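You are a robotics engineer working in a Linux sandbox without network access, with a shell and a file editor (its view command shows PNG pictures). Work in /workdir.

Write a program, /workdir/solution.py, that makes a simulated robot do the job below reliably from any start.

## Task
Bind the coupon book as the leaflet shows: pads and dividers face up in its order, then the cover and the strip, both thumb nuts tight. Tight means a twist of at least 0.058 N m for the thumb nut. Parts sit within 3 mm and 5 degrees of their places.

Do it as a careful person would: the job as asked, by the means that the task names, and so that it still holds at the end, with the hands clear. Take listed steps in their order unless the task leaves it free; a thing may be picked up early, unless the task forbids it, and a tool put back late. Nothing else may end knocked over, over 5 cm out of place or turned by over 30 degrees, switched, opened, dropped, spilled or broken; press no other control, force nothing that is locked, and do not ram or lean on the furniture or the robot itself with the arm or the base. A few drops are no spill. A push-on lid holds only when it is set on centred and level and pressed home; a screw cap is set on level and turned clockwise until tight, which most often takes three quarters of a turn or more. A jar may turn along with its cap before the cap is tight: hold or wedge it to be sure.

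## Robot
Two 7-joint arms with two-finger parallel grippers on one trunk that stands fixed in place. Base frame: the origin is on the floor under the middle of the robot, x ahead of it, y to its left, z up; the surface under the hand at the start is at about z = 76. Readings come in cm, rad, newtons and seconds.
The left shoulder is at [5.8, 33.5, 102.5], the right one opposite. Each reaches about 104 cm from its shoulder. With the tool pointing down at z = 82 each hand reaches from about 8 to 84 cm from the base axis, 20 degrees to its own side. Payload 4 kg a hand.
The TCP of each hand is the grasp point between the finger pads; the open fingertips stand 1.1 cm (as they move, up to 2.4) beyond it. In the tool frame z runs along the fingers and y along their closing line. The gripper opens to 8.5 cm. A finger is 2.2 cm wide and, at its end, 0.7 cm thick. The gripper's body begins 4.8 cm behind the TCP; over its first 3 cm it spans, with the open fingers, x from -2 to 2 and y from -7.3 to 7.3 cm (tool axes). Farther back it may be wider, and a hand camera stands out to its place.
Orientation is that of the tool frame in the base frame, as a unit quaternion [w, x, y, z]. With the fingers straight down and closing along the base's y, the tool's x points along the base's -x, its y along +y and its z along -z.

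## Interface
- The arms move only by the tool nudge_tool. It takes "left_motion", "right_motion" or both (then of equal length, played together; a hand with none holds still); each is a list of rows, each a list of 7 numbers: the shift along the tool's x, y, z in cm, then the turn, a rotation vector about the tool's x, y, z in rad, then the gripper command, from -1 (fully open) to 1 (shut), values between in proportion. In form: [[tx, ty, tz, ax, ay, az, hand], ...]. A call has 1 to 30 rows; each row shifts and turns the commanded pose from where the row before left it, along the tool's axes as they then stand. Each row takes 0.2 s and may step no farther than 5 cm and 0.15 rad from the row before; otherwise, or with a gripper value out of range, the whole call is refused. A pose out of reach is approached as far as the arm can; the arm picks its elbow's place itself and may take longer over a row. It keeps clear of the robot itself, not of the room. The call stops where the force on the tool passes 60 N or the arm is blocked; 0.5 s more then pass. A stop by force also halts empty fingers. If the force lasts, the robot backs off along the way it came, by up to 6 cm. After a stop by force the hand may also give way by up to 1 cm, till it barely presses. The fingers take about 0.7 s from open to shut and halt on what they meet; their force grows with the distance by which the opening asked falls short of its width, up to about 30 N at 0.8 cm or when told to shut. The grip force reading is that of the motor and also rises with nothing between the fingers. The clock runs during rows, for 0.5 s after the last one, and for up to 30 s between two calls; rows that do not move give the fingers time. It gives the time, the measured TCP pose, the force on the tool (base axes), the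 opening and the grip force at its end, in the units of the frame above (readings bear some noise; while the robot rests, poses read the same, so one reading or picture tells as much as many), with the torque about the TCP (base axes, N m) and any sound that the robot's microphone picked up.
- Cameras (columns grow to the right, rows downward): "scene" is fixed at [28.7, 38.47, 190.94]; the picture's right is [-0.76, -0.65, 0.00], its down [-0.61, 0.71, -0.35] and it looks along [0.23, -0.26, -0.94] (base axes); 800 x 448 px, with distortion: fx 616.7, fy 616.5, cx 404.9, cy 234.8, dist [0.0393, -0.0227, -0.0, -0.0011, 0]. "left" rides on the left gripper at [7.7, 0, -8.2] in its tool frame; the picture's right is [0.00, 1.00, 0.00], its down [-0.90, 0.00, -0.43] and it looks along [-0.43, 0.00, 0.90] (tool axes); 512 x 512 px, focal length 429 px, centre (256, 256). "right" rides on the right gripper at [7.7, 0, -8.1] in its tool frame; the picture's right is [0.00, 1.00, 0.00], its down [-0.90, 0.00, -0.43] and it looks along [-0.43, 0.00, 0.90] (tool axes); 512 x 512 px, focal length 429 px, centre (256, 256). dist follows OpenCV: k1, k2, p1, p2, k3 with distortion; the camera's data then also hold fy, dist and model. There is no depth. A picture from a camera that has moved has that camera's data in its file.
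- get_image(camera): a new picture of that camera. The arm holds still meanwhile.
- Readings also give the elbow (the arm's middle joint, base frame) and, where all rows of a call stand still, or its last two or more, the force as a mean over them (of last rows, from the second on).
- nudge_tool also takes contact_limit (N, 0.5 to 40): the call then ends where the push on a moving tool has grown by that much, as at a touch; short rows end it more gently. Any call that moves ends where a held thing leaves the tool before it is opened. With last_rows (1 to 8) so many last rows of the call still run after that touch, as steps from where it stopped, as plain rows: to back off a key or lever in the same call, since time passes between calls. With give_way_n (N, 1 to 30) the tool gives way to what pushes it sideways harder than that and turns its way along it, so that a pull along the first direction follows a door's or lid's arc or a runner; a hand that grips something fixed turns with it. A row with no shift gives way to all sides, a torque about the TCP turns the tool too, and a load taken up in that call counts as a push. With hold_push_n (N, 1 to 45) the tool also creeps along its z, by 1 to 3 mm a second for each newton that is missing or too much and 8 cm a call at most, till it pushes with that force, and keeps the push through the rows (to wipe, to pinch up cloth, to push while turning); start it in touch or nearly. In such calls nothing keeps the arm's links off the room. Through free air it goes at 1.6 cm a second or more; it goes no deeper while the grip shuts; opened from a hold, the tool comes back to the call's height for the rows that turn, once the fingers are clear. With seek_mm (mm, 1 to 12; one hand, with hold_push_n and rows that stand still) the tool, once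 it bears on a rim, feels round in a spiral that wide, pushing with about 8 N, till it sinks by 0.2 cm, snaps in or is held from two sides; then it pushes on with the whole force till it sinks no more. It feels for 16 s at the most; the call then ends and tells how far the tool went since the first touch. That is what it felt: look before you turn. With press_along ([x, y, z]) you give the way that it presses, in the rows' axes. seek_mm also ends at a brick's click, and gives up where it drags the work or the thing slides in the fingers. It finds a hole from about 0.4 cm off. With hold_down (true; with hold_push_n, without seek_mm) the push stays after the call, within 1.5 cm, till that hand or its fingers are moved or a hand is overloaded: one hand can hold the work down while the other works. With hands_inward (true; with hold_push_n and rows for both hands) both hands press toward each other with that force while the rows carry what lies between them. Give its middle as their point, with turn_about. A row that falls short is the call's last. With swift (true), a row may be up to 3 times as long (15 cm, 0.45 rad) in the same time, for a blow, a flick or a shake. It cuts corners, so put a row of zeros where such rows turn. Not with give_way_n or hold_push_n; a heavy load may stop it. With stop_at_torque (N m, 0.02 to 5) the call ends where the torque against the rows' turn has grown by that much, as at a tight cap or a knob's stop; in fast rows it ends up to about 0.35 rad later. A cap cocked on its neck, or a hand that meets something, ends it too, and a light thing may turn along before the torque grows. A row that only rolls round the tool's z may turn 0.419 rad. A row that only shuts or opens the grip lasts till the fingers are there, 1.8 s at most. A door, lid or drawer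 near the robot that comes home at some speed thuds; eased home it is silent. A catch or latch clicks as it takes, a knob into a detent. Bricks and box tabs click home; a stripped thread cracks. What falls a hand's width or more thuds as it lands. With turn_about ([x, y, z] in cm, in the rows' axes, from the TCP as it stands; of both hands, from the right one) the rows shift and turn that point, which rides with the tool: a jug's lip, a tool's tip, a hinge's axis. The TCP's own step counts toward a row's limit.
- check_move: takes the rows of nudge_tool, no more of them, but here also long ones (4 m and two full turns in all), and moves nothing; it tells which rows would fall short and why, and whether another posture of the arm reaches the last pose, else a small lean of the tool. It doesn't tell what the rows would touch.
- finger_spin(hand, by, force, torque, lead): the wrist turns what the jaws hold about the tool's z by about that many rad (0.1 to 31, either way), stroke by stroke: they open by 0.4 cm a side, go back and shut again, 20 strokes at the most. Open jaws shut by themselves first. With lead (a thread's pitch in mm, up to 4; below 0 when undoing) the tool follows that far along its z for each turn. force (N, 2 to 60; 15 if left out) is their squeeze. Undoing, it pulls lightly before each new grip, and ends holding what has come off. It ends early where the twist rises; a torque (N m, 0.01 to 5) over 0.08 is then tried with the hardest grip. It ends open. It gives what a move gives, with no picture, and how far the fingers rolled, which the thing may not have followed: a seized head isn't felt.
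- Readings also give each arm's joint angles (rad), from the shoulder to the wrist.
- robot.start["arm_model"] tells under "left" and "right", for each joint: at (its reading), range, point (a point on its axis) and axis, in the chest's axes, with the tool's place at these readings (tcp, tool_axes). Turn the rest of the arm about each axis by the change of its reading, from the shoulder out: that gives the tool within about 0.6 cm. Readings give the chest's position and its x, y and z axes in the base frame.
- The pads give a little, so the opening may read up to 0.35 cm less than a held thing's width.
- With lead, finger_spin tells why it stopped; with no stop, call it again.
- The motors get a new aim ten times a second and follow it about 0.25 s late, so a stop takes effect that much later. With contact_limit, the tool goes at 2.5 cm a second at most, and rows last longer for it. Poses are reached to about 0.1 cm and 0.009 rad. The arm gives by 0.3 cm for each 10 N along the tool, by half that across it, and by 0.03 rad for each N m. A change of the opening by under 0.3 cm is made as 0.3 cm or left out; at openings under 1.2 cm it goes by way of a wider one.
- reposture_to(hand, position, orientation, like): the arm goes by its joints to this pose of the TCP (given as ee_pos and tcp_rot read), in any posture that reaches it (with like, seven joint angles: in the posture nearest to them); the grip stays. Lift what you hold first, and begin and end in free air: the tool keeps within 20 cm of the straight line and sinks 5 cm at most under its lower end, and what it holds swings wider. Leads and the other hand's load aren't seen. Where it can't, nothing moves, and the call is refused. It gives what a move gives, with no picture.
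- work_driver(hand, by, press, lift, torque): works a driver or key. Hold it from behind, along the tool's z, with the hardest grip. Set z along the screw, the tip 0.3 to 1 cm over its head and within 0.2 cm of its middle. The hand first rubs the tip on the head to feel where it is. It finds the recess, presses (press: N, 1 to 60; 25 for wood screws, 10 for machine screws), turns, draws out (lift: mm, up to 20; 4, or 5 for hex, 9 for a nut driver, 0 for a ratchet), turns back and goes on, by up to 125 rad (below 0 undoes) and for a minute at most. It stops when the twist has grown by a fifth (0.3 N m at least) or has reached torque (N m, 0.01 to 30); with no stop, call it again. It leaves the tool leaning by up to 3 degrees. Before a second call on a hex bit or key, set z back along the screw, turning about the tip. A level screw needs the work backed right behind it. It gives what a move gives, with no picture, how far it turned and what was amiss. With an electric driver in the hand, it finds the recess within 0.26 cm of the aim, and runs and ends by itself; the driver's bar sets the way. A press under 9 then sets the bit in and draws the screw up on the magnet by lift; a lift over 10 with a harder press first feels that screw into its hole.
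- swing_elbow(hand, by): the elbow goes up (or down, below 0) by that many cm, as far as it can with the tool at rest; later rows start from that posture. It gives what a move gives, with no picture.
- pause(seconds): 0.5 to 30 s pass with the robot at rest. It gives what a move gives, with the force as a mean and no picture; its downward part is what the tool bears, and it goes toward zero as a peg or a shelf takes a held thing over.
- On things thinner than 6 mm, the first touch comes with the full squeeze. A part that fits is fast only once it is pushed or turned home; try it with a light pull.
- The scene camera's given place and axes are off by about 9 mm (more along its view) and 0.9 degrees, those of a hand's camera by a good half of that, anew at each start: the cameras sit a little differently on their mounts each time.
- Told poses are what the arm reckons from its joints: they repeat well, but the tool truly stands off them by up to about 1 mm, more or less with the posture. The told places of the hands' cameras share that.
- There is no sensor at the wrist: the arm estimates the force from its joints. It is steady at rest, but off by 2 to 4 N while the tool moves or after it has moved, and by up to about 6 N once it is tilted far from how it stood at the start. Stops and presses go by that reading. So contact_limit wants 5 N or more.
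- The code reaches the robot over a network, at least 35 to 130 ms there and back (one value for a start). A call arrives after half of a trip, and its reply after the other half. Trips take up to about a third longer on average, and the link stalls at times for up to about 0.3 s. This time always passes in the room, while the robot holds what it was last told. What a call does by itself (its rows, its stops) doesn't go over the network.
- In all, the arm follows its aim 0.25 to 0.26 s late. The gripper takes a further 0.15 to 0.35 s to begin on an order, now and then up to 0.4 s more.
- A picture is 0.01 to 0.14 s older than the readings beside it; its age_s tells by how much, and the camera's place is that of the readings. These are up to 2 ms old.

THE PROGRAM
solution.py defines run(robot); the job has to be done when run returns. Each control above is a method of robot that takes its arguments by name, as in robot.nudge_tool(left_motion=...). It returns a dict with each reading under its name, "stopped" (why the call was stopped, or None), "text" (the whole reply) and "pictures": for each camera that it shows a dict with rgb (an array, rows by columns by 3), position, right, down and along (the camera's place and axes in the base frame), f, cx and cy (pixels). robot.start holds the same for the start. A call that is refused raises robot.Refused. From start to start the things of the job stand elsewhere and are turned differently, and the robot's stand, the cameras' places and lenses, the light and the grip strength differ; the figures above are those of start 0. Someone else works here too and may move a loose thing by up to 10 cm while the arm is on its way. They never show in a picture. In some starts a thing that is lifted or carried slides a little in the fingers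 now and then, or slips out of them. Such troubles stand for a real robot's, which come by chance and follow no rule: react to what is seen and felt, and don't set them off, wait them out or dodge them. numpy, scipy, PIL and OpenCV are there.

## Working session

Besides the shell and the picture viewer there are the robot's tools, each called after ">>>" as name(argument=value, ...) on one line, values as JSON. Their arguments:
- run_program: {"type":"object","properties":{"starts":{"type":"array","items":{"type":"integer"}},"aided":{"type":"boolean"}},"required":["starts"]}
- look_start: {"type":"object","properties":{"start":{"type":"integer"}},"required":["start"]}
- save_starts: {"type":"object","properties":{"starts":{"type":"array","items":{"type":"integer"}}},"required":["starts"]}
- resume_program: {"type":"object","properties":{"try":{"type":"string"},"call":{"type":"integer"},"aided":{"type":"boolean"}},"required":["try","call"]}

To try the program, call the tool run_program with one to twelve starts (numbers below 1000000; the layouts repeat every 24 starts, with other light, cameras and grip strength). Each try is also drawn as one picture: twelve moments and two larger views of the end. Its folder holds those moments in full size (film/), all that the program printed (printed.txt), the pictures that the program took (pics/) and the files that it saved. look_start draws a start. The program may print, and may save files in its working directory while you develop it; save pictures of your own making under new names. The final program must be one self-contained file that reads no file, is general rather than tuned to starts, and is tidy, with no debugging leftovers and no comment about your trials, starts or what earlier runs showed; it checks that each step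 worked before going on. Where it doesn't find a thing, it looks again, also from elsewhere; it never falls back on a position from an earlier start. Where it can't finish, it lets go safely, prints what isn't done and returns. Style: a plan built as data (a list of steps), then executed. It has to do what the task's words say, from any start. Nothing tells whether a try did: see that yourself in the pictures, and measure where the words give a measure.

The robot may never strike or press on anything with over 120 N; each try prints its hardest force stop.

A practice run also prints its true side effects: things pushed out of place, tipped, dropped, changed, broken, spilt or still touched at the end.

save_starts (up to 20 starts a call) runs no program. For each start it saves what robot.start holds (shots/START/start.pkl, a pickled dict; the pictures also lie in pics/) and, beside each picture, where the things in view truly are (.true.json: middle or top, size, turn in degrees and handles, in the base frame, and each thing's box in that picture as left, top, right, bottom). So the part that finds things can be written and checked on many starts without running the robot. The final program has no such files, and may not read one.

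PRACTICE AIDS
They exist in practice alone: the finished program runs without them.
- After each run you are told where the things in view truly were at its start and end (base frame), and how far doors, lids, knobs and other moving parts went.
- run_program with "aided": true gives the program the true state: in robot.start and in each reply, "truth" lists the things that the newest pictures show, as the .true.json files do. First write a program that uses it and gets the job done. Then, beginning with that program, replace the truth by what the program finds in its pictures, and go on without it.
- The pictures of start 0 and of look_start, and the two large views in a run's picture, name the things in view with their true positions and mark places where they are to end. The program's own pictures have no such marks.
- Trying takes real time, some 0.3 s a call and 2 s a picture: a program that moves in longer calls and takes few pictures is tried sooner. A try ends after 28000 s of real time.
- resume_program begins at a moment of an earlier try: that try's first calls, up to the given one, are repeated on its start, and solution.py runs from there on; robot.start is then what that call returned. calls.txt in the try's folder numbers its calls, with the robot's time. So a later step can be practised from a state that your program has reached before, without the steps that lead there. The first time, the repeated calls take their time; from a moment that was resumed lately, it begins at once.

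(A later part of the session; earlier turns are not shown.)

```bash
cd /workdir && ls && cat mk.sh && cat tmp/x_short.py && wc -l src/*.py solution.py && cat src/z_dev.py && ls runs | tail -15
```

```text
__pycache__
crop.py
data
dv.py
ed.py
kin.py
lib0.py
mk.sh
mkres.py
mm.py
mont.py
pics
pv.py
runs
sel.py
shots
solution.py
src
start0
t1.py
t2.py
t3.py
tmp
tr.py
vis0.py
#!/bin/sh
# mk.sh [extra]: final build without argument, dev build with one
cd /workdir
if [ -z "$1" ]; then cat src/[a-y]_*.py > solution.py; else cat src/[a-y]_*.py src/z_dev.py "$@" > solution.py; fi
python -m py_compile solution.py && wc -l solution.py

class Enough(Exception): pass
_stroke, _tighten = Binder.stroke, Binder.tighten
def stroke(self, arm, side, *a):
    _stroke(self, arm, side, *a); DEV["turner"] = arm; raise Enough()
def tighten(self, side):
    try: _tighten(self, side)
    except Enough: self.clear_hands(); self.pilot.rest(DEV["turner"])
Binder.stroke, Binder.tighten, Binder.twists = stroke, tighten, lambda self, arm, degrees, count: [0 * arm.follow(arm.rolled(degrees, 23.9))]
DEV["limit"] = 3600
   181 src/a_base.py
   199 src/b_rig.py
   434 src/c_vision.py
   199 src/d_desk.py
   284 src/e_scout.py
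   248 src/f_plan.py
   383 src/g_bind.py
    41 src/y_run.py
   108 src/z_dev.py
  2087 solution.py
  4164 total

# ================================================================ DEV
import pickle, time, traceback
np.set_printoptions(precision=2, suppress=True, linewidth=220)
_out = open("dev.txt", "w")
import builtins
say = builtins.print
def print(*a, **k):
    k.pop("file", None); builtins.print(*a, file=_out, flush=True, **k)
    if str(a[0]).startswith(("While", "Not done", "The coupon")): say(*a)
DEV = dict(log=[], tag="", truth=[], calls=0)
def dev_look(self):
    reply = self.rig.robot.get_image(camera=self.name)
    DEV["calls"] += 1
    picture = reply["pictures"][self.name]
    DEV["truth"] = reply.get("truth", [])
    who = [f.name for f in traceback.extract_stack()[:-1] if f.name not in ("look", "look_at", "<listcomp>", "<genexpr>", "dev", "<lambda>", "wrapped")][-1]
    reading = {k: v for k, v in self.rig.reading.items() if k not in ("pictures", "text", "arm_model")}
    light = {k: (cv2.imencode(".png", v)[1] if k == "rgb" else v) for k, v in picture.items()}
    B = DEV.get("binder")
    state = B and pickle.dumps(dict(board=B.desk.board, places={p.name: v for p, v in B.desk.places.items()}, rails=B.desk.rails, nuts=B.desk.nuts, stacked=len(B.desk.stacked), nuts_on=B.desk.nuts_on, astray=[p.name for p in B.desk.astray], hold=B.held and B.held.hold, errors=[a.mount_error for a in B.rig.arms], call=DEV["calls"]))
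    DEV["log"].append(dict(tag=DEV["tag"] + ":" + who, hand=self.name, picture=light, reading=reading, truth=DEV["truth"], error=self.mount_error.copy(), state=state))
    print(f"   [pic {len(DEV['log']) - 1} {who} t{self.rig.reading['time_s']}]")
    return View(picture, self)
T0 = time.time()
def dev_call(self, control, **arguments):
    if time.time() - T0 > DEV.get("limit", 6600): raise RuntimeError("out of real time")
    DEV["calls"] += 1
    try:
        self.reading = getattr(self.robot, control)(**arguments); ok = True
    except self.robot.Refused as e:
        print("   REFUSED", control, str(e)[:200]); self.reading = self.robot.pause(seconds=0.5); ok = False
    r = self.reading
    hand = "left" if "left_motion" in arguments or arguments.get("hand") == "left" else "right"
    sound = [l for l in r["text"].split("\n") if "sound" in l.lower()]
    if r["stopped"] or sound or control != "nudge_tool" or DEV.get("verbose"):
        print("   call", control, hand, len(arguments.get(hand + "_motion", [])), np.array(r[hand + "_ee_pos"]), "F", r[hand + "_wrist_force"], "w", r[hand + "_width"], r[hand + "_grip_force"], "q", np.round(r[hand + "_joint angles"], 1), "t", r["time_s"], str(r["stopped"])[:90], sound)
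    return ok
Arm.look, Rig.call = dev_look, dev_call
def spy(owner, name, after):
    inner = getattr(owner, name)
    def wrapped(*a, **k):
        result = inner(*a, **k); after(result, *a, **k); return result
    setattr(owner, name, wrapped)
def _can(ok, self, poses):
    if not ok and DEV.get("last_cannot") != tuple(poses[-1][:3, 3].round(1)):
        DEV["last_cannot"] = tuple(poses[-1][:3, 3].round(1)); print("   cannot follow", self.name, self.aim[:3, 3], "->", poses[-1][:3, 3], "wind %.0f %.0f" % (self.winding(self.aim), self.winding(poses[-1])), "spare %.1f" % self.reach_to_spare(poses[-1]), np.round(self.read("joint angles"), 1))
spy(Arm, "can_follow", _can)
def _follow(ok, self, poses, *a, **k):
    if not ok and not self.rig.reading["stopped"]: print("   fell short", self.name, gap(self.tool, poses[-1]), np.round(self.read("joint angles"), 1))
spy(Arm, "follow", _follow)
def tdiff(name, P):
    for t in DEV["truth"]:
        if all(w in t["name"] for w in name.split()) and np.linalg.norm(P[:2, 3] - t["centre"][:2]) < 9:
            tab = 1.2 * ("divider" in name); T = shift(*t["centre"][:2], t["foot_top_z"][0]) @ turn("z", t["yaw"]) @ shift(-tab / 2); L = invert(T) @ P
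            return f" vs truth {L[:3, 3]} yaw {heading(L):.1f} tilt {slope(P):.1f}/{t['tilt']}"
    return ""
_fit = fit
def fit(*a, **k):
    DEV["fit"] = f = _fit(*a, **k); return f
def sup(): return "support %.2f sight %.2f" % (DEV["fit"].support, DEV["fit"].in_sight)
def _book(ok, self, views, *a):
    d = invert(DEV.get("book", self.desk.book)) @ self.desk.book; DEV["book"] = self.desk.book; DEV["fit"] = judge(self.desk.shape(BACK), self.desk.book, views, HOLE_PLAY)
    print("   book", ok, sup(), "moved", d[:2, 3], "%.2f" % heading(d), tdiff("back cover", self.desk.book))
spy(Scout, "follow_book", _book)
_fih = Binder.find_in_hand
def fih(self, grasp, shape, leeway, view, what, *a):
    before = grasp.hold
    try: P = _fih(self, grasp, shape, leeway, view, what, *a); DEV["fit"] = judge(shape, P, [view])
    finally: print("   in hand", sup())
    d = before @ invert(grasp.hold); print("      change", d[:3, 3], np.degrees(rotation_vector(d)), tdiff(what, P)); return P
Binder.find_in_hand = fih
def _appr(g, self, *a): 
    ax = g.hold[:3, 2]; print(f"   grasp {g.arm.name} x{g.hold[0,3]+ax[0]*2:.1f} s{split_lean(g.hold)[1]:.0f} t{np.degrees(np.arcsin(ax[0])):.0f} r{np.degrees(np.arcsin(ax[1])):.0f} o{overhang(g.hold, g.width):.2f}")
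spy(Binder, "approach", _appr)
def _spot(f, self, part, placed, views, radius, leeway):
    if leeway is SETTLED: print("   spot", f and ("%.2f sight %.2f" % (f.support, f.in_sight), (invert(placed) @ f.pose)[:3, 3], "discord %.2f" % discord(part, f.pose, views), tdiff(part.name, f.pose)))
spy(Scout, "spot", _spot)
def _seat(ok, self, part):
    e = invert(self.seat(part)) @ self.places[part]
    if abs(e[:2, 3]).max() < 4: print("   seated", ok, e[:3, 3], np.degrees(rotation_vector(e)), sup(), tdiff(part.name, self.places[part]))
spy(Desk, "is_seated", _seat)
def _rec(ok, self, part, *a): print("   recognise", part.name, ok, ok and (self.desk.places[part][:3, 3], tdiff(part.name, self.desk.places[part])))
spy(Scout, "recognise", _rec)
def nuts_truth(): return [(t["centre"], t["yaw"], t["tilt"]) for t in DEV["truth"] if "nut" in t["name"] or "back" in t["name"]]
spy(Scout, "nut_on_post", lambda h, self, side, view: print("   nut on post", h, sup(), nuts_truth()))
spy(Binder, "twists", lambda r, self, arm, *a: print("   twists mean %.3f sd %.3f" % (np.mean(r), np.std(r)), arm.read("grip_force"), arm.read("ee_pos"), self.rig.other(arm).read("wrist_force"), "real %.0f" % (time.time() - T0)))
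def _wind(r, self, arm, side, *a):
    print("   stroke %.0f" % arm.winding(arm.tool), arm.read("ee_pos"), np.round(arm.read("joint angles"), 1), "nut %.2f" % self.desk.nuts_on[side], arm.read("grip_force"), "M", arm.read("moment")[2], self.rig.other(arm).read("wrist_force")[2], self.rig.other(arm).read("ee_pos"), "t", self.rig.reading["time_s"], "real %.0f" % (time.time() - T0))
spy(Binder, "stroke", _wind)
spy(Arm, "press", lambda r, self, *a, **k: print("   pressed", self.name, self.read("ee_pos"), self.read("wrist_force")))
spy(Arm, "grip", lambda r, self, o: self.read("grip_force") > 5 and print("   grip %.2f" % o, self.read("width"), self.read("grip_force"), self.read("wrist_force")))
spy(Binder, "let_go", lambda r, self, g: g.width < 2 and print("   let go at", (g.arm.tool @ invert(g.hold))[:3, 3]))
_perform = perform
def perform(binder, step):
    DEV["binder"], DEV["tag"] = binder, step.what; t0 = time.time()
    print("==", step.what, "t", binder.rig.reading["time_s"])
    ok = _perform(binder, step); print("   real %.0f s" % (time.time() - t0))
    if step.action == "tighten" and ok:
        arm = binder.rig.arms[0] if not binder.rig.arms[0].is_resting() else binder.rig.arms[1]; arm.look(); print("   after", nuts_truth())
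    return ok
def dev_save(robot, **more):
    pickle.dump(dict(start=DEV.get("start") or dict(robot.start), log=DEV["log"], **more), open("log.pkl", "wb"))
_run = run
def run(robot):
    try: _run(robot)
    except Exception: print(traceback.format_exc()); say("CRASH", traceback.format_exc()[-300:])
    dev_save(robot)
025_start6
025_start9
026_start14
027_start1
027_start10
027_start11
027_start13
027_start17
027_start18
027_start20
027_start22
027_start3
027_start5
027_start7
027_start8
```

>>> run_program(starts=[1,8,17,22,20,3,12,15,16,19,21,23], aided=true)

```text
start 1: the program ran to its end; ended at 593 s after 405 calls; force stops 0; side effects: none; picture: runs/028_start1/film.png
truly, at the start (base frame, cm): blue coupon pad middle [48.1, -8.5, 77.7], turned -135.0 degrees; teal tab divider middle [73.1, 16.6, 77.5], turned -135.0 degrees; green coupon pad middle [91.4, 22.5, 77.7], turned -135.0 degrees; brown tab divider middle [42.1, -26.7, 77.5], turned -135.0 degrees; yellow coupon pad middle [36.4, -20.1, 77.7], turned -135.0 degrees; red tab divider middle [78.6, 34.4, 77.5], turned -135.0 degrees; orange coupon pad middle [67.4, 23.1, 77.7], turned -135.0 degrees; white tab divider middle [53.8, -15.1, 77.5], turned -135.0 degrees; pink coupon pad middle [85.2, 28.7, 77.7], turned -135.0 degrees; floral front cover middle [41.9, -2.3, 77.5], turned -135.0 degrees; binding strip middle [79.7, 10.8, 77.5], turned -135.0 degrees; thumb nut middle [60.7, 16.8, 77.2], turned -7.0 degrees; thumb nut middle [68.4, -3.2, 77.2], turned 56.0 degrees; box lid middle [50.2, -37.5, 85.7], turned -135.0 degrees; gift box middle [50.2, -37.5, 80.8], turned -135.0 degrees; blue card offcut middle [62.9, -30.4, 76.0], turned -73.0 degrees
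truly, at the end (base frame, cm): blue coupon pad middle [64.1, 1.1, 77.2], turned -137.0 degrees; teal tab divider middle [63.7, 0.8, 77.5], turned -137.0 degrees; green coupon pad middle [64.1, 1.1, 77.9], turned -137.0 degrees; brown tab divider middle [63.7, 0.8, 78.3], turned -137.0 degrees; yellow coupon pad middle [64.1, 1.2, 78.7], turned -137.0 degrees; red tab divider middle [63.6, 0.8, 79.0], turned -137.0 degrees; orange coupon pad middle [64.1, 1.2, 79.4], turned -137.0 degrees; white tab divider middle [63.6, 0.8, 79.8], turned -137.0 degrees; pink coupon pad middle [64.1, 1.2, 80.1], turned -137.0 degrees; floral front cover middle [64.1, 1.1, 80.6], turned -136.0 degrees; binding strip middle [65.3, -0.1, 80.9], turned -137.0 degrees; thumb nut middle [62.4, -2.9, 82.2], turned 174.0 degrees; thumb nut middle [68.3, 2.6, 82.2], turned -112.0 degrees; box lid middle [50.2, -37.5, 85.7], turned -135.0 degrees; gift box middle [50.2, -37.5, 80.8], turned -135.0 degrees
truly, parts that move: top right drawer cabinet drawer slides from 0 (shut) to 315 (open) mm: 0 at the start, 0 to 0 on the way, 0 at the end; lemon print bag clip lever turns from 0 (shut) to 20 (open) degrees: -0 at the start, -0 to -0 on the way, -0 at the end; embosser lever turns from -22 (shut) to 2 (open) degrees: -22 at the start, -22 to -22 on the way, -22 at the end; grey floral bag clip lever turns from 0 (shut) to 20 (open) degrees: -0 at the start, -0 to -0 on the way, -0 at the end
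While laying the blue pad on the posts: the blue pad has left the fingers.
While laying the binding strip on the posts: the binding strip has left the fingers.
The coupon book is bound.

start 8: the program ran to its end; ended at 506 s after 341 calls; force stops 0; side effects: none; picture: runs/028_start8/film.png
truly, at the start (base frame, cm): blue coupon pad middle [40.0, 23.0, 77.7], turned -90.0 degrees; teal tab divider middle [40.0, 58.4, 77.5], turned -90.0 degrees; green coupon pad middle [48.7, 75.5, 77.7], turned -90.0 degrees; brown tab divider middle [48.7, 5.9, 77.5], turned -90.0 degrees; yellow coupon pad middle [40.0, 6.5, 77.7], turned -90.0 degrees; red tab divider middle [31.3, 74.9, 77.5], turned -90.0 degrees; orange coupon pad middle [31.3, 59.0, 77.7], turned -90.0 degrees; white tab divider middle [48.7, 22.4, 77.5], turned -90.0 degrees; pink coupon pad middle [40.0, 75.5, 77.7], turned -90.0 degrees; floral front cover middle [31.3, 23.0, 77.5], turned -90.0 degrees; binding strip middle [48.7, 59.0, 77.5], turned -90.0 degrees; thumb nut middle [31.2, 31.9, 77.2], turned -76.0 degrees; thumb nut middle [50.5, 41.9, 77.2], turned 140.0 degrees; box lid middle [62.0, 4.0, 85.7], turned -90.0 degrees; long marker cap middle [62.1, 73.2, 77.5], turned 83.0 degrees; back cover middle [44.5, 41.0, 79.3], turned -90.0 degrees
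truly, at the end (base frame, cm): blue coupon pad middle [44.7, 41.4, 77.2], turned -88.0 degrees; teal tab divider middle [44.8, 40.9, 77.5], turned -87.0 degrees; green coupon pad middle [44.7, 41.4, 77.9], turned -88.0 degrees; brown tab divider middle [44.8, 40.8, 78.3], turned -88.0 degrees; yellow coupon pad middle [44.7, 41.5, 78.7], turned -87.0 degrees; red tab divider middle [44.7, 40.9, 79.0], turned -87.0 degrees; orange coupon pad middle [44.7, 41.4, 79.4], turned -88.0 degrees; white tab divider middle [44.7, 40.9, 79.8], turned -88.0 degrees; pink coupon pad middle [44.7, 41.5, 80.1], turned -88.0 degrees; floral front cover middle [44.7, 41.5, 80.6], turned -88.0 degrees; binding strip middle [46.4, 41.6, 80.9], turned -88.0 degrees; thumb nut middle [46.7, 37.5, 82.2], turned -64.0 degrees; thumb nut middle [46.3, 45.5, 82.2], turned -53.0 degrees; grey work board middle [39.5, 41.0, 76.7], turned -90.0 degrees; back cover middle [44.7, 41.5, 79.3], turned -88.0 degrees
truly, parts that move: top right drawer cabinet drawer slides from 0 (shut) to 315 (open) mm: 0 at the start, 0 to 0 on the way, 0 at the end; lemon print bag clip lever turns from 0 (shut) to 20 (open) degrees: -0 at the start, -0 to -0 on the way, -0 at the end
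While tightening the right thumb nut: the left hand was stopped on its way: stopped in row 13 (right hand): the arm was blocked (forearm on the other arm); the commanded pose is now the measured one.
While tightening the right thumb nut: the left hand was stopped on its way: stopped in row 13 (right hand): the arm was blocked (forearm on the other arm); the commanded pose is now the measured one.
While tightening the right thumb nut: the left hand was stopped on its way: stopped in row 13 (right hand): the arm was blocked (forearm on the other arm); the commanded pose is now the measured one.
While tightening the right thumb nut: the left hand was stopped on its way: stopped in row 13 (right hand): the arm was blocked (forearm on the other arm); the commanded pose is now the measured one.
Not done: tightening the right thumb nut.

start 17: the program ran to its end; ended at 1119 s after 764 calls; force stops 0; side effects: none; picture: runs/028_start17/film.png
truly, at the start (base frame, cm): blue coupon pad middle [40.0, 18.0, 77.7], turned -90.0 degrees; teal tab divider middle [40.0, 53.4, 77.5], turned -90.0 degrees; green coupon pad middle [48.7, 70.5, 77.7], turned -90.0 degrees; brown tab divider middle [48.7, 0.9, 77.5], turned -90.0 degrees; yellow coupon pad middle [40.0, 1.5, 77.7], turned -90.0 degrees; red tab divider middle [31.3, 69.9, 77.5], turned -90.0 degrees; orange coupon pad middle [31.3, 54.0, 77.7], turned -90.0 degrees; white tab divider middle [48.7, 17.4, 77.5], turned -90.0 degrees; pink coupon pad middle [40.0, 70.5, 77.7], turned -90.0 degrees; floral front cover middle [31.3, 18.0, 77.5], turned -90.0 degrees; binding strip middle [48.7, 54.0, 77.5], turned -90.0 degrees; thumb nut middle [37.4, 38.1, 77.2], turned 117.0 degrees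; thumb nut middle [28.6, 5.7, 77.2], turned -148.0 degrees; box lid middle [62.0, -1.0, 85.7], turned -90.0 degrees; book leaflet middle [62.6, 35.9, 89.3], turned -90.0 degrees; back cover middle [44.5, 36.0, 79.3], turned -90.0 degrees
truly, at the end (base frame, cm): blue coupon pad middle [44.7, 36.1, 77.2], turned -89.0 degrees; teal tab divider middle [44.6, 35.4, 77.5], turned -89.0 degrees; green coupon pad middle [44.7, 36.0, 77.9], turned -89.0 degrees; brown tab divider middle [44.7, 35.5, 78.3], turned -88.0 degrees; yellow coupon pad middle [44.7, 36.1, 78.7], turned -89.0 degrees; red tab divider middle [44.6, 35.5, 79.0], turned -89.0 degrees; orange coupon pad middle [44.6, 36.0, 79.4], turned -88.0 degrees; white tab divider middle [44.7, 35.5, 79.8], turned -89.0 degrees; pink coupon pad middle [44.6, 36.1, 80.1], turned -89.0 degrees; floral front cover middle [44.6, 36.0, 80.6], turned -89.0 degrees; binding strip middle [46.4, 36.2, 80.9], turned -89.0 degrees; thumb nut middle [40.3, 39.5, 77.2], turned 113.0 degrees; thumb nut middle [28.6, 5.7, 77.2], turned -148.0 degrees; back cover middle [44.7, 36.1, 79.3], turned -89.0 degrees; grey work board middle [39.5, 36.0, 76.7], turned -90.0 degrees; book leaflet middle [62.6, 35.9, 89.3], turned -90.0 degrees
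truly, parts that move: top right drawer cabinet drawer slides from 0 (shut) to 315 (open) mm: 0 at the start, 0 to 0 on the way, 0 at the end; lemon print bag clip lever turns from 0 (shut) to 20 (open) degrees: -0 at the start, -0 to -0 on the way, -0 at the end
While setting on the left thumb nut: the thumb nut has left the fingers.
While setting on the left thumb nut: the thumb nut won't stay put.
While setting on the left thumb nut: the thumb nut won't stay put.
While setting on the left thumb nut: the thumb nut won't stay put.
While setting on the left thumb nut: the thumb nut won't stay put.
While setting on the left thumb nut: the thumb nut won't stay put.
While setting on the left thumb nut: the thumb nut won't stay put.
While setting on the left thumb nut: the thumb nut won't stay put.
CRASH ^^^^^^^^^^^^^^^^^^^^^^^^^^^^^^^^^^^^^^^^^^^^^
  File "solution.py", line 1996, in dev_call
    if time.time() - T0 > DEV.get("limit", 6600): raise RuntimeError("out of real time")
                                                  ^^^^^^^^^^^^^^^^^^^^^^^^^^^^^^^^^^^^^^
RuntimeError: out of real time

start 22: the program ran to its end; ended at 521 s after 336 calls; force stops 0; side effects: none; picture: runs/028_start22/film.png
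truly, at the start (base frame, cm): blue coupon pad middle [45.0, 18.0, 77.7], turned -90.0 degrees; teal tab divider middle [45.0, 53.4, 77.5], turned -90.0 degrees; green coupon pad middle [53.7, 70.5, 77.7], turned -90.0 degrees; brown tab divider middle [53.7, 0.9, 77.5], turned -90.0 degrees; yellow coupon pad middle [45.0, 1.5, 77.7], turned -90.0 degrees; red tab divider middle [36.3, 69.9, 77.5], turned -90.0 degrees; orange coupon pad middle [36.3, 54.0, 77.7], turned -90.0 degrees; white tab divider middle [53.7, 17.4, 77.5], turned -90.0 degrees; pink coupon pad middle [45.0, 70.5, 77.7], turned -90.0 degrees; floral front cover middle [36.3, 18.0, 77.5], turned -90.0 degrees; binding strip middle [53.7, 54.0, 77.5], turned -90.0 degrees; thumb nut middle [44.5, 43.9, 77.2], turned -165.0 degrees; thumb nut middle [33.1, 28.2, 77.2], turned 135.0 degrees; long marker cap middle [67.1, 68.2, 77.5], turned 83.0 degrees; box lid middle [67.0, -1.0, 85.7], turned -90.0 degrees; back cover middle [49.5, 36.0, 79.3], turned -90.0 degrees
truly, at the end (base frame, cm): blue coupon pad middle [49.6, 36.4, 77.2], turned -91.0 degrees; teal tab divider middle [49.6, 35.7, 77.5], turned -91.0 degrees; green coupon pad middle [49.7, 36.3, 77.9], turned -91.0 degrees; brown tab divider middle [49.6, 35.7, 78.3], turned -91.0 degrees; yellow coupon pad middle [49.7, 36.3, 78.7], turned -91.0 degrees; red tab divider middle [49.7, 35.7, 79.0], turned -91.0 degrees; orange coupon pad middle [49.7, 36.3, 79.4], turned -91.0 degrees; white tab divider middle [49.6, 35.8, 79.8], turned -91.0 degrees; pink coupon pad middle [49.7, 36.4, 80.1], turned -91.0 degrees; floral front cover middle [49.6, 36.2, 80.6], turned -91.0 degrees; binding strip middle [51.4, 36.2, 80.9],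 turned -91.0 degrees; thumb nut middle [51.5, 40.3, 82.2], turned 18.0 degrees; thumb nut middle [51.4, 32.3, 82.2], turned -24.0 degrees; grey work board middle [44.5, 36.0, 76.7], turned -90.0 degrees; back cover middle [49.6, 36.3, 79.3], turned -91.0 degrees
truly, parts that move: top right drawer cabinet drawer slides from 0 (shut) to 315 (open) mm: 0 at the start, 0 to 0 on the way, 0 at the end; lemon print bag clip lever turns from 0 (shut) to 20 (open) degrees: -0 at the start, -0 to -0 on the way, -0 at the end
The coupon book is bound.

start 20: the program ran to its end; ended at 574 s after 368 calls; force stops 0; side effects: none; picture: runs/028_start20/film.png
truly, at the start (base frame, cm): blue coupon pad middle [48.1, -1.4, 77.7], turned -135.0 degrees; teal tab divider middle [73.1, 23.6, 77.5], turned -135.0 degrees; green coupon pad middle [91.4, 29.6, 77.7], turned -135.0 degrees; brown tab divider middle [42.1, -19.6, 77.5], turned -135.0 degrees; yellow coupon pad middle [36.4, -13.1, 77.7], turned -135.0 degrees; red tab divider middle [78.6, 41.5, 77.5], turned -135.0 degrees; orange coupon pad middle [67.4, 30.2, 77.7], turned -135.0 degrees; white tab divider middle [53.8, -8.0, 77.5], turned -135.0 degrees; pink coupon pad middle [85.2, 35.7, 77.7], turned -135.0 degrees; floral front cover middle [41.9, 4.7, 77.5], turned -135.0 degrees; binding strip middle [79.7, 17.9, 77.5], turned -135.0 degrees; thumb nut middle [49.7, 18.6, 77.2], turned 110.0 degrees; thumb nut middle [30.8, -6.1, 77.2], turned 47.0 degrees; box lid middle [50.2, -30.4, 85.7], turned -135.0 degrees; gift box middle [50.2, -30.4, 80.8], turned -135.0 degrees; blue card offcut middle [62.9, -23.3, 76.0], turned -73.0 degrees
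truly, at the end (base frame, cm): blue coupon pad middle [64.2, 8.0, 77.2], turned -134.0 degrees; teal tab divider middle [63.8, 7.6, 77.5], turned -134.0 degrees; green coupon pad middle [64.2, 8.0, 77.9], turned -135.0 degrees; brown tab divider middle [63.9, 7.6, 78.3], turned -135.0 degrees; yellow coupon pad middle [64.3, 8.0, 78.7], turned -134.0 degrees; red tab divider middle [63.9, 7.6, 79.0], turned -134.0 degrees; orange coupon pad middle [64.2, 8.0, 79.4], turned -134.0 degrees; white tab divider middle [63.8, 7.6, 79.8], turned -135.0 degrees; pink coupon pad middle [64.2, 8.0, 80.1], turned -135.0 degrees; floral front cover middle [64.2, 8.0, 80.6], turned -134.0 degrees; binding strip middle [65.5, 6.7, 80.9], turned -135.0 degrees; thumb nut middle [68.3, 9.6, 82.2], turned -55.0 degrees; thumb nut middle [62.7, 3.9, 82.2], turned -119.0 degrees; box lid middle [50.2, -30.4, 85.7], turned -135.0 degrees; gift box middle [50.2, -30.4, 80.8], turned -135.0 degrees
truly, parts that move: top right drawer cabinet drawer slides from 0 (shut) to 315 (open) mm: 0 at the start, 0 to 0 on the way, 0 at the end; lemon print bag clip lever turns from 0 (shut) to 20 (open) degrees: -0 at the start, -0 to -0 on the way, -0 at the end
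While laying the binding strip on the posts: the book is not where it was.
The coupon book is bound.

start 3: the program ran to its end; ended at 518 s after 338 calls; force stops 0; side effects: none; picture: runs/028_start3/film.png
truly, at the start (base frame, cm): blue coupon pad middle [48.1, -8.5, 77.7], turned -135.0 degrees; teal tab divider middle [73.1, 16.6, 77.5], turned -135.0 degrees; green coupon pad middle [91.4, 22.5, 77.7], turned -135.0 degrees; brown tab divider middle [42.1, -26.7, 77.5], turned -135.0 degrees; yellow coupon pad middle [36.4, -20.1, 77.7], turned -135.0 degrees; red tab divider middle [78.6, 34.4, 77.5], turned -135.0 degrees; orange coupon pad middle [67.4, 23.1, 77.7], turned -135.0 degrees; white tab divider middle [53.8, -15.1, 77.5], turned -135.0 degrees; pink coupon pad middle [85.2, 28.7, 77.7], turned -135.0 degrees; floral front cover middle [41.9, -2.3, 77.5], turned -135.0 degrees; binding strip middle [79.7, 10.8, 77.5], turned -135.0 degrees; thumb nut middle [61.7, 12.4, 77.2], turned 44.0 degrees; thumb nut middle [53.8, 0.6, 77.2], turned 36.0 degrees; box lid middle [50.2, -37.5, 85.7], turned -135.0 degrees; gift box middle [50.2, -37.5, 80.8], turned -135.0 degrees; blue card offcut middle [62.9, -30.4, 76.0], turned -73.0 degrees
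truly, at the end (base frame, cm): blue coupon pad middle [64.3, 1.1, 77.2], turned -137.0 degrees; teal tab divider middle [63.9, 0.7, 77.5], turned -137.0 degrees; green coupon pad middle [64.3, 1.0, 77.9], turned -137.0 degrees; brown tab divider middle [63.8, 0.7, 78.3], turned -137.0 degrees; yellow coupon pad middle [64.3, 1.1, 78.7], turned -137.0 degrees; red tab divider middle [63.8, 0.6, 79.0], turned -137.0 degrees; orange coupon pad middle [64.3, 1.1, 79.4], turned -138.0 degrees; white tab divider middle [63.9, 0.7, 79.8], turned -138.0 degrees; pink coupon pad middle [64.3, 1.1, 80.1], turned -138.0 degrees; floral front cover middle [64.3, 1.1, 80.6], turned -137.0 degrees; binding strip middle [65.5, -0.2, 80.9], turned -137.0 degrees; thumb nut middle [68.4, 2.5, 82.2], turned -127.0 degrees; thumb nut middle [62.6, -3.0, 82.2], turned -134.0 degrees; box lid middle [50.2, -37.5, 85.7], turned -135.0 degrees; gift box middle [50.2, -37.5, 80.8], turned -135.0 degrees
truly, parts that move: top right drawer cabinet drawer slides from 0 (shut) to 315 (open) mm: 0 at the start, 0 to 0 on the way, 0 at the end; lemon print bag clip lever turns from 0 (shut) to 20 (open) degrees: -0 at the start, -0 to -0 on the way, -0 at the end
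The coupon book is bound.

start 12: the program ran to its end; ended at 506 s after 338 calls; force stops 0; side effects: none; picture: runs/028_start12/film.png
truly, at the start (base frame, cm): blue coupon pad middle [48.1, -1.4, 77.7], turned -135.0 degrees; teal tab divider middle [73.1, 23.6, 77.5], turned -135.0 degrees; green coupon pad middle [91.4, 29.6, 77.7], turned -135.0 degrees; brown tab divider middle [42.1, -19.6, 77.5], turned -135.0 degrees; yellow coupon pad middle [36.4, -13.1, 77.7], turned -135.0 degrees; red tab divider middle [78.6, 41.5, 77.5], turned -135.0 degrees; orange coupon pad middle [67.4, 30.2, 77.7], turned -135.0 degrees; white tab divider middle [53.8, -8.0, 77.5], turned -135.0 degrees; pink coupon pad middle [85.2, 35.7, 77.7], turned -135.0 degrees; floral front cover middle [41.9, 4.7, 77.5], turned -135.0 degrees; binding strip middle [79.7, 17.9, 77.5], turned -135.0 degrees; thumb nut middle [47.7, 12.0, 77.2], turned 144.0 degrees; thumb nut middle [58.1, 1.1, 77.2], turned -151.0 degrees; box lid middle [50.2, -30.4, 85.7], turned -135.0 degrees; gift box middle [50.2, -30.4, 80.8], turned -135.0 degrees; blue card offcut middle [62.9, -23.3, 76.0], turned -73.0 degrees
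truly, at the end (base frame, cm): blue coupon pad middle [64.1, 8.2, 77.2], turned -135.0 degrees; teal tab divider middle [63.7, 7.8, 77.5], turned -135.0 degrees; green coupon pad middle [64.1, 8.2, 77.9], turned -135.0 degrees; brown tab divider middle [63.8, 7.7, 78.3], turned -135.0 degrees; yellow coupon pad middle [64.2, 8.2, 78.7], turned -135.0 degrees; red tab divider middle [63.8, 7.8, 79.0], turned -135.0 degrees; orange coupon pad middle [64.2, 8.2, 79.4], turned -135.0 degrees; white tab divider middle [63.8, 7.8, 79.8], turned -135.0 degrees; pink coupon pad middle [64.2, 8.2, 80.1], turned -135.0 degrees; floral front cover middle [64.2, 8.2, 80.6], turned -135.0 degrees; binding strip middle [65.4, 6.9, 80.9], turned -135.0 degrees; thumb nut middle [62.6, 4.1, 82.2], turned -22.0 degrees; thumb nut middle [68.2, 9.8, 82.2], turned 73.0 degrees; box lid middle [50.2, -30.4, 85.7], turned -135.0 degrees; gift box middle [50.2, -30.4, 80.8], turned -135.0 degrees
truly, parts that move: lemon print bag clip lever turns from 0 (shut) to 20 (open) degrees: -0 at the start, -0 to -0 on the way, -0 at the end; top right drawer cabinet drawer slides from 0 (shut) to 315 (open) mm: 0 at the start, 0 to 0 on the way, 0 at the end
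The coupon book is bound.

start 15: the program ran to its end; ended at 489 s after 338 calls; force stops 0; side effects: none; picture: runs/028_start15/film.png
truly, at the start (base frame, cm): blue coupon pad middle [51.6, -4.9, 77.7], turned -135.0 degrees; teal tab divider middle [76.6, 20.1, 77.5], turned -135.0 degrees; green coupon pad middle [94.9, 26.0, 77.7], turned -135.0 degrees; brown tab divider middle [45.7, -23.2, 77.5], turned -135.0 degrees; yellow coupon pad middle [40.0, -16.6, 77.7], turned -135.0 degrees; red tab divider middle [82.2, 37.9, 77.5], turned -135.0 degrees; orange coupon pad middle [70.9, 26.7, 77.7], turned -135.0 degrees; white tab divider middle [57.3, -11.5, 77.5], turned -135.0 degrees; pink coupon pad middle [88.7, 32.2, 77.7], turned -135.0 degrees; floral front cover middle [45.5, 1.2, 77.5], turned -135.0 degrees; binding strip middle [83.2, 14.4, 77.5], turned -135.0 degrees; thumb nut middle [58.6, -0.1, 77.2], turned -86.0 degrees; thumb nut middle [63.9, 10.3, 77.2], turned 78.0 degrees; box lid middle [53.7, -33.9, 85.7], turned -135.0 degrees; gift box middle [53.7, -33.9, 80.8], turned -135.0 degrees; blue card offcut middle [66.4, -26.9, 76.0], turned -73.0 degrees
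truly, at the end (base frame, cm): blue coupon pad middle [67.8, 4.8, 77.2], turned -136.0 degrees; teal tab divider middle [67.4, 4.4, 77.5], turned -136.0 degrees; green coupon pad middle [67.8, 4.7, 77.9], turned -136.0 degrees; brown tab divider middle [67.4, 4.4, 78.3], turned -135.0 degrees; yellow coupon pad middle [67.9, 4.8, 78.7], turned -136.0 degrees; red tab divider middle [67.4, 4.4, 79.0], turned -136.0 degrees; orange coupon pad middle [67.8, 4.7, 79.4], turned -136.0 degrees; white tab divider middle [67.5, 4.4, 79.8], turned -136.0 degrees; pink coupon pad middle [67.8, 4.8, 80.1], turned -136.0 degrees; floral front cover middle [67.8, 4.8, 80.6], turned -136.0 degrees; binding strip middle [69.0, 3.5, 80.9], turned -136.0 degrees; thumb nut middle [66.2, 0.7, 82.2], turned 108.0 degrees; thumb nut middle [72.0, 6.3, 82.2], turned -91.0 degrees; box lid middle [53.7, -33.9, 85.7], turned -135.0 degrees
truly, parts that move: top right drawer cabinet drawer slides from 0 (shut) to 315 (open) mm: 0 at the start, 0 to 0 on the way, 0 at the end; lemon print bag clip lever turns from 0 (shut) to 20 (open) degrees: -0 at the start, -0 to -0 on the way, -0 at the end
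The coupon book is bound.

start 16: the program ran to its end; ended at 529 s after 346 calls; force stops 0; side effects: none; picture: runs/028_start16/film.png
truly, at the start (base frame, cm): blue coupon pad middle [40.0, 23.0, 77.7], turned -90.0 degrees; teal tab divider middle [40.0, 58.4, 77.5], turned -90.0 degrees; green coupon pad middle [48.7, 75.5, 77.7], turned -90.0 degrees; brown tab divider middle [48.7, 5.9, 77.5], turned -90.0 degrees; yellow coupon pad middle [40.0, 6.5, 77.7], turned -90.0 degrees; red tab divider middle [31.3, 74.9, 77.5], turned -90.0 degrees; orange coupon pad middle [31.3, 59.0, 77.7], turned -90.0 degrees; white tab divider middle [48.7, 22.4, 77.5], turned -90.0 degrees; pink coupon pad middle [40.0, 75.5, 77.7], turned -90.0 degrees; floral front cover middle [31.3, 23.0, 77.5], turned -90.0 degrees; binding strip middle [48.7, 59.0, 77.5], turned -90.0 degrees; thumb nut middle [38.9, 44.6, 77.2], turned -71.0 degrees; thumb nut middle [27.1, 39.9, 77.2], turned -32.0 degrees; box lid middle [62.0, 4.0, 85.7], turned -90.0 degrees; back cover middle [44.5, 41.0, 79.3], turned -90.0 degrees; grey work board middle [39.5, 41.0, 76.7], turned -90.0 degrees
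truly, at the end (base frame, cm): blue coupon pad middle [45.8, 40.5, 77.2], turned -93.0 degrees; teal tab divider middle [45.8, 39.9, 77.5], turned -93.0 degrees; green coupon pad middle [45.8, 40.4, 77.9], turned -93.0 degrees; brown tab divider middle [45.8, 39.9, 78.3], turned -93.0 degrees; yellow coupon pad middle [45.8, 40.4, 78.7], turned -93.0 degrees; red tab divider middle [45.8, 39.8, 79.0], turned -93.0 degrees; orange coupon pad middle [45.8, 40.5, 79.4], turned -93.0 degrees; white tab divider middle [45.8, 39.9, 79.8], turned -93.0 degrees; pink coupon pad middle [45.8, 40.4, 80.1], turned -93.0 degrees; floral front cover middle [45.9, 40.4, 80.6], turned -93.0 degrees; binding strip middle [47.7, 40.3, 80.9], turned -93.0 degrees; thumb nut middle [47.9, 44.4, 82.2], turned 97.0 degrees; thumb nut middle [47.4, 36.4, 82.2], turned -46.0 degrees; grey work board middle [39.5, 41.0, 76.7], turned -90.0 degrees; back cover middle [45.8, 40.5, 79.3], turned -93.0 degrees
truly, parts that move: lemon print bag clip lever turns from 0 (shut) to 20 (open) degrees: -0 at the start, -0 to -0 on the way, -0 at the end; top right drawer cabinet drawer slides from 0 (shut) to 315 (open) mm: 0 at the start, 0 to 0 on the way, 0 at the end
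While tightening the right thumb nut: the left hand was stopped on its way: stopped in row 13 (left hand): the arm was blocked (hand on the other arm); the commanded pose is now the measured one.
While tightening the right thumb nut: the left hand was stopped on its way: stopped in row 13 (left hand): the arm was blocked (hand on the other arm); the commanded pose is now the measured one.
While tightening the right thumb nut: the left hand was stopped on its way: stopped in row 13 (left hand): the arm was blocked (hand on the other arm); the commanded pose is now the measured one.
While tightening the right thumb nut: the left hand was stopped on its way: stopped in row 13 (left hand): the arm was blocked (hand on the other arm); the commanded pose is now the measured one.
Not done: tightening the right thumb nut.

start 19: the program ran to its end; ended at 484 s after 340 calls; force stops 0; side effects: none; picture: runs/028_start19/film.png
truly, at the start (base frame, cm): blue coupon pad middle [51.6, -4.9, 77.7], turned -135.0 degrees; teal tab divider middle [76.6, 20.1, 77.5], turned -135.0 degrees; green coupon pad middle [94.9, 26.0, 77.7], turned -135.0 degrees; brown tab divider middle [45.7, -23.2, 77.5], turned -135.0 degrees; yellow coupon pad middle [40.0, -16.6, 77.7], turned -135.0 degrees; red tab divider middle [82.2, 37.9, 77.5], turned -135.0 degrees; orange coupon pad middle [70.9, 26.7, 77.7], turned -135.0 degrees; white tab divider middle [57.3, -11.5, 77.5], turned -135.0 degrees; pink coupon pad middle [88.7, 32.2, 77.7], turned -135.0 degrees; floral front cover middle [45.5, 1.2, 77.5], turned -135.0 degrees; binding strip middle [83.2, 14.4, 77.5], turned -135.0 degrees; thumb nut middle [60.2, 6.4, 77.2], turned -135.0 degrees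; thumb nut middle [52.5, 12.4, 77.2], turned -90.0 degrees; box lid middle [53.7, -33.9, 85.7], turned -135.0 degrees; gift box middle [53.7, -33.9, 80.8], turned -135.0 degrees; grey work board middle [64.0, 8.1, 76.7], turned -135.0 degrees
truly, at the end (base frame, cm): blue coupon pad middle [67.8, 4.5, 77.2], turned -135.0 degrees; teal tab divider middle [67.4, 4.0, 77.5], turned -135.0 degrees; green coupon pad middle [67.8, 4.4, 77.9], turned -135.0 degrees; brown tab divider middle [67.3, 4.1, 78.3], turned -135.0 degrees; yellow coupon pad middle [67.8, 4.5, 78.7], turned -135.0 degrees; red tab divider middle [67.4, 4.1, 79.0], turned -135.0 degrees; orange coupon pad middle [67.8, 4.5, 79.4], turned -135.0 degrees; white tab divider middle [67.3, 4.0, 79.8], turned -135.0 degrees; pink coupon pad middle [67.8, 4.4, 80.1], turned -135.0 degrees; floral front cover middle [67.8, 4.5, 80.6], turned -135.0 degrees; binding strip middle [69.1, 3.2, 80.9], turned -135.0 degrees; thumb nut middle [70.6, 8.0, 81.4], turned -133.0 degrees; thumb nut middle [71.9, 6.0, 82.2], turned -90.0 degrees; box lid middle [53.7, -33.9, 85.7], turned -135.0 degrees
truly, parts that move: top right drawer cabinet drawer slides from 0 (shut) to 315 (open) mm: 0 at the start, 0 to 0 on the way, 0 at the end; lemon print bag clip lever turns from 0 (shut) to 20 (open) degrees: -0 at the start, -0 to -0 on the way, -0 at the end
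While setting on the left thumb nut: the thumb nut has left the fingers.
While setting on the right thumb nut: neither hand can get at the thumb nut.
While setting on the right thumb nut: neither hand can get at the thumb nut.
While setting on the right thumb nut: neither hand can get at the thumb nut.
While setting on the right thumb nut: neither hand can get at the thumb nut.
While setting on the right thumb nut: neither hand can get at the thumb nut.
While setting on the right thumb nut: neither hand can get at the thumb nut.
While setting on the right thumb nut: neither hand can get at the thumb nut.
While setting on the right thumb nut: neither hand can get at the thumb nut.
While setting on the right thumb nut: neither hand can get at the thumb nut.
While setting on the right thumb nut: neither hand can get at the thumb nut.
Not done: setting on the right thumb nut; tightening the left thumb nut; tightening the right thumb nut.

start 21: the program ran to its end; ended at 1034 s after 657 calls; force stops 1, the hardest at 60 N; side effects: book back tipped; book back on the floor; book blue on the floor; book teal on the floor; book green on the floor; book brown on the floor; picture: runs/028_start21/film.png
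truly, at the start (base frame, cm): blue coupon pad middle [51.6, -4.9, 77.7], turned -135.0 degrees; teal tab divider middle [76.6, 20.1, 77.5], turned -135.0 degrees; green coupon pad middle [94.9, 26.0, 77.7], turned -135.0 degrees; brown tab divider middle [45.7, -23.2, 77.5], turned -135.0 degrees; yellow coupon pad middle [40.0, -16.6, 77.7], turned -135.0 degrees; red tab divider middle [82.2, 37.9, 77.5], turned -135.0 degrees; orange coupon pad middle [70.9, 26.7, 77.7], turned -135.0 degrees; white tab divider middle [57.3, -11.5, 77.5], turned -135.0 degrees; pink coupon pad middle [88.7, 32.2, 77.7], turned -135.0 degrees; floral front cover middle [45.5, 1.2, 77.5], turned -135.0 degrees; binding strip middle [83.2, 14.4, 77.5], turned -135.0 degrees; thumb nut middle [51.1, 9.3, 77.2], turned -63.0 degrees; thumb nut middle [60.7, 20.9, 77.2], turned -88.0 degrees; box lid middle [53.7, -33.9, 85.7], turned -135.0 degrees; grey work board middle [64.0, 8.1, 76.7], turned -135.0 degrees; gift box middle [53.7, -33.9, 80.8], turned -135.0 degrees
truly, at the end (base frame, cm): blue coupon pad middle [48.6, 28.1, 4.3], turned -157.0 degrees; teal tab divider middle [48.0, 28.1, 4.0], turned -157.0 degrees; green coupon pad middle [48.5, 28.4, 3.6], turned -157.0 degrees; yellow coupon pad middle [48.4, 28.6, 2.9], turned -157.0 degrees; red tab divider middle [47.8, 28.6, 2.6], turned -157.0 degrees; orange coupon pad middle [48.3, 29.0, 2.2], turned -157.0 degrees; white tab divider middle [47.6, 28.9, 1.9], turned -158.0 degrees; pink coupon pad middle [48.2, 29.3, 1.6], turned -157.0 degrees; floral front cover middle [48.2, 29.5, 1.2], turned -157.0 degrees; binding strip middle [47.2, 32.2, 1.8], turned -174.0 degrees; thumb nut middle [59.7, 19.8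, 77.2], turned -103.0 degrees; box lid middle [53.7, -33.9, 85.7], turned -135.0 degrees
truly, parts that move: top right drawer cabinet drawer slides from 0 (shut) to 315 (open) mm: 0 at the start, 0 to 0 on the way, 0 at the end; lemon print bag clip lever turns from 0 (shut) to 20 (open) degrees: -0 at the start, -0 to -0 on the way, -0 at the end; grey floral bag clip lever turns from 0 (shut) to 20 (open) degrees: -0 at the start, -0 to -0 on the way, -0 at the end; embosser lever turns from -22 (shut) to 2 (open) degrees: -22 at the start, -22 to -22 on the way, -22 at the end
While laying the orange pad on the posts: the orange pad has left the fingers.
While setting on the right thumb nut: the book is not where it was.
While setting on the right thumb nut: the back cover is nowhere to be seen.
While setting on the right thumb nut: the back cover is nowhere to be seen.
While setting on the right thumb nut: the back cover is nowhere to be seen.
While setting on the right thumb nut: the back cover is nowhere to be seen.
While setting on the right thumb nut: the back cover is nowhere to be seen.
While setting on the right thumb nut: the back cover is nowhere to be seen.
Not done: setting on the right thumb nut; tightening the left thumb nut; tightening the right thumb nut.
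CRASH ^^^^^^^^^^^^^^^^^^^^^^^^^^^^^^^^^^^^^^^^^^^^^
  File "solution.py", line 1996, in dev_call
    if time.time() - T0 > DEV.get("limit", 6600): raise RuntimeError("out of real time")
                                                  ^^^^^^^^^^^^^^^^^^^^^^^^^^^^^^^^^^^^^^
RuntimeError: out of real time

start 23: the program ran to its end; ended at 636 s after 421 calls; force stops 0; side effects: none; picture: runs/028_start23/film.png
truly, at the start (base frame, cm): blue coupon pad middle [48.1, -8.5, 77.7], turned -135.0 degrees; teal tab divider middle [73.1, 16.6, 77.5], turned -135.0 degrees; green coupon pad middle [91.4, 22.5, 77.7], turned -135.0 degrees; brown tab divider middle [42.1, -26.7, 77.5], turned -135.0 degrees; yellow coupon pad middle [36.4, -20.1, 77.7], turned -135.0 degrees; red tab divider middle [78.6, 34.4, 77.5], turned -135.0 degrees; orange coupon pad middle [67.4, 23.1, 77.7], turned -135.0 degrees; white tab divider middle [53.8, -15.1, 77.5], turned -135.0 degrees; pink coupon pad middle [85.2, 28.7, 77.7], turned -135.0 degrees; floral front cover middle [41.9, -2.3, 77.5], turned -135.0 degrees; binding strip middle [79.7, 10.8, 77.5], turned -135.0 degrees; thumb nut middle [57.0, 14.4, 77.2], turned 163.0 degrees; thumb nut middle [51.5, 0.6, 77.2], turned -157.0 degrees; box lid middle [50.2, -37.5, 85.7], turned -135.0 degrees; gift box middle [50.2, -37.5, 80.8], turned -135.0 degrees; blue card offcut middle [62.9, -30.4, 76.0], turned -73.0 degrees
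truly, at the end (base frame, cm): blue coupon pad middle [64.2, 1.1, 77.2], turned -136.0 degrees; teal tab divider middle [63.8, 0.7, 77.5], turned -136.0 degrees; green coupon pad middle [64.2, 1.1, 77.9], turned -136.0 degrees; brown tab divider middle [63.8, 0.7, 78.3], turned -136.0 degrees; yellow coupon pad middle [64.2, 1.1, 78.7], turned -136.0 degrees; red tab divider middle [63.8, 0.7, 79.0], turned -136.0 degrees; orange coupon pad middle [64.2, 1.1, 79.4], turned -136.0 degrees; white tab divider middle [63.8, 0.8, 79.8], turned -137.0 degrees; pink coupon pad middle [64.2, 1.2, 80.1], turned -137.0 degrees; floral front cover middle [64.2, 1.2, 80.6], turned -136.0 degrees; binding strip middle [65.4, -0.2, 80.9], turned -136.0 degrees; thumb nut middle [62.6, -2.9, 82.2], turned -10.0 degrees; thumb nut middle [68.3, 2.6, 82.2], turned 46.0 degrees; box lid middle [50.2, -37.5, 85.7], turned -135.0 degrees; gift box middle [50.2, -37.5, 80.8], turned -135.0 degrees
truly, parts that move: top right drawer cabinet drawer slides from 0 (shut) to 315 (open) mm: 0 at the start, 0 to 0 on the way, 0 at the end; lemon print bag clip lever turns from 0 (shut) to 20 (open) degrees: -0 at the start, -0 to -0 on the way, -0 at the end
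While laying the yellow pad on the posts: the yellow pad has left the fingers.
While laying the front cover on the posts: the front cover has left the fingers.
While setting on the left thumb nut: the fingers missed the thumb nut.
The coupon book is bound.
```

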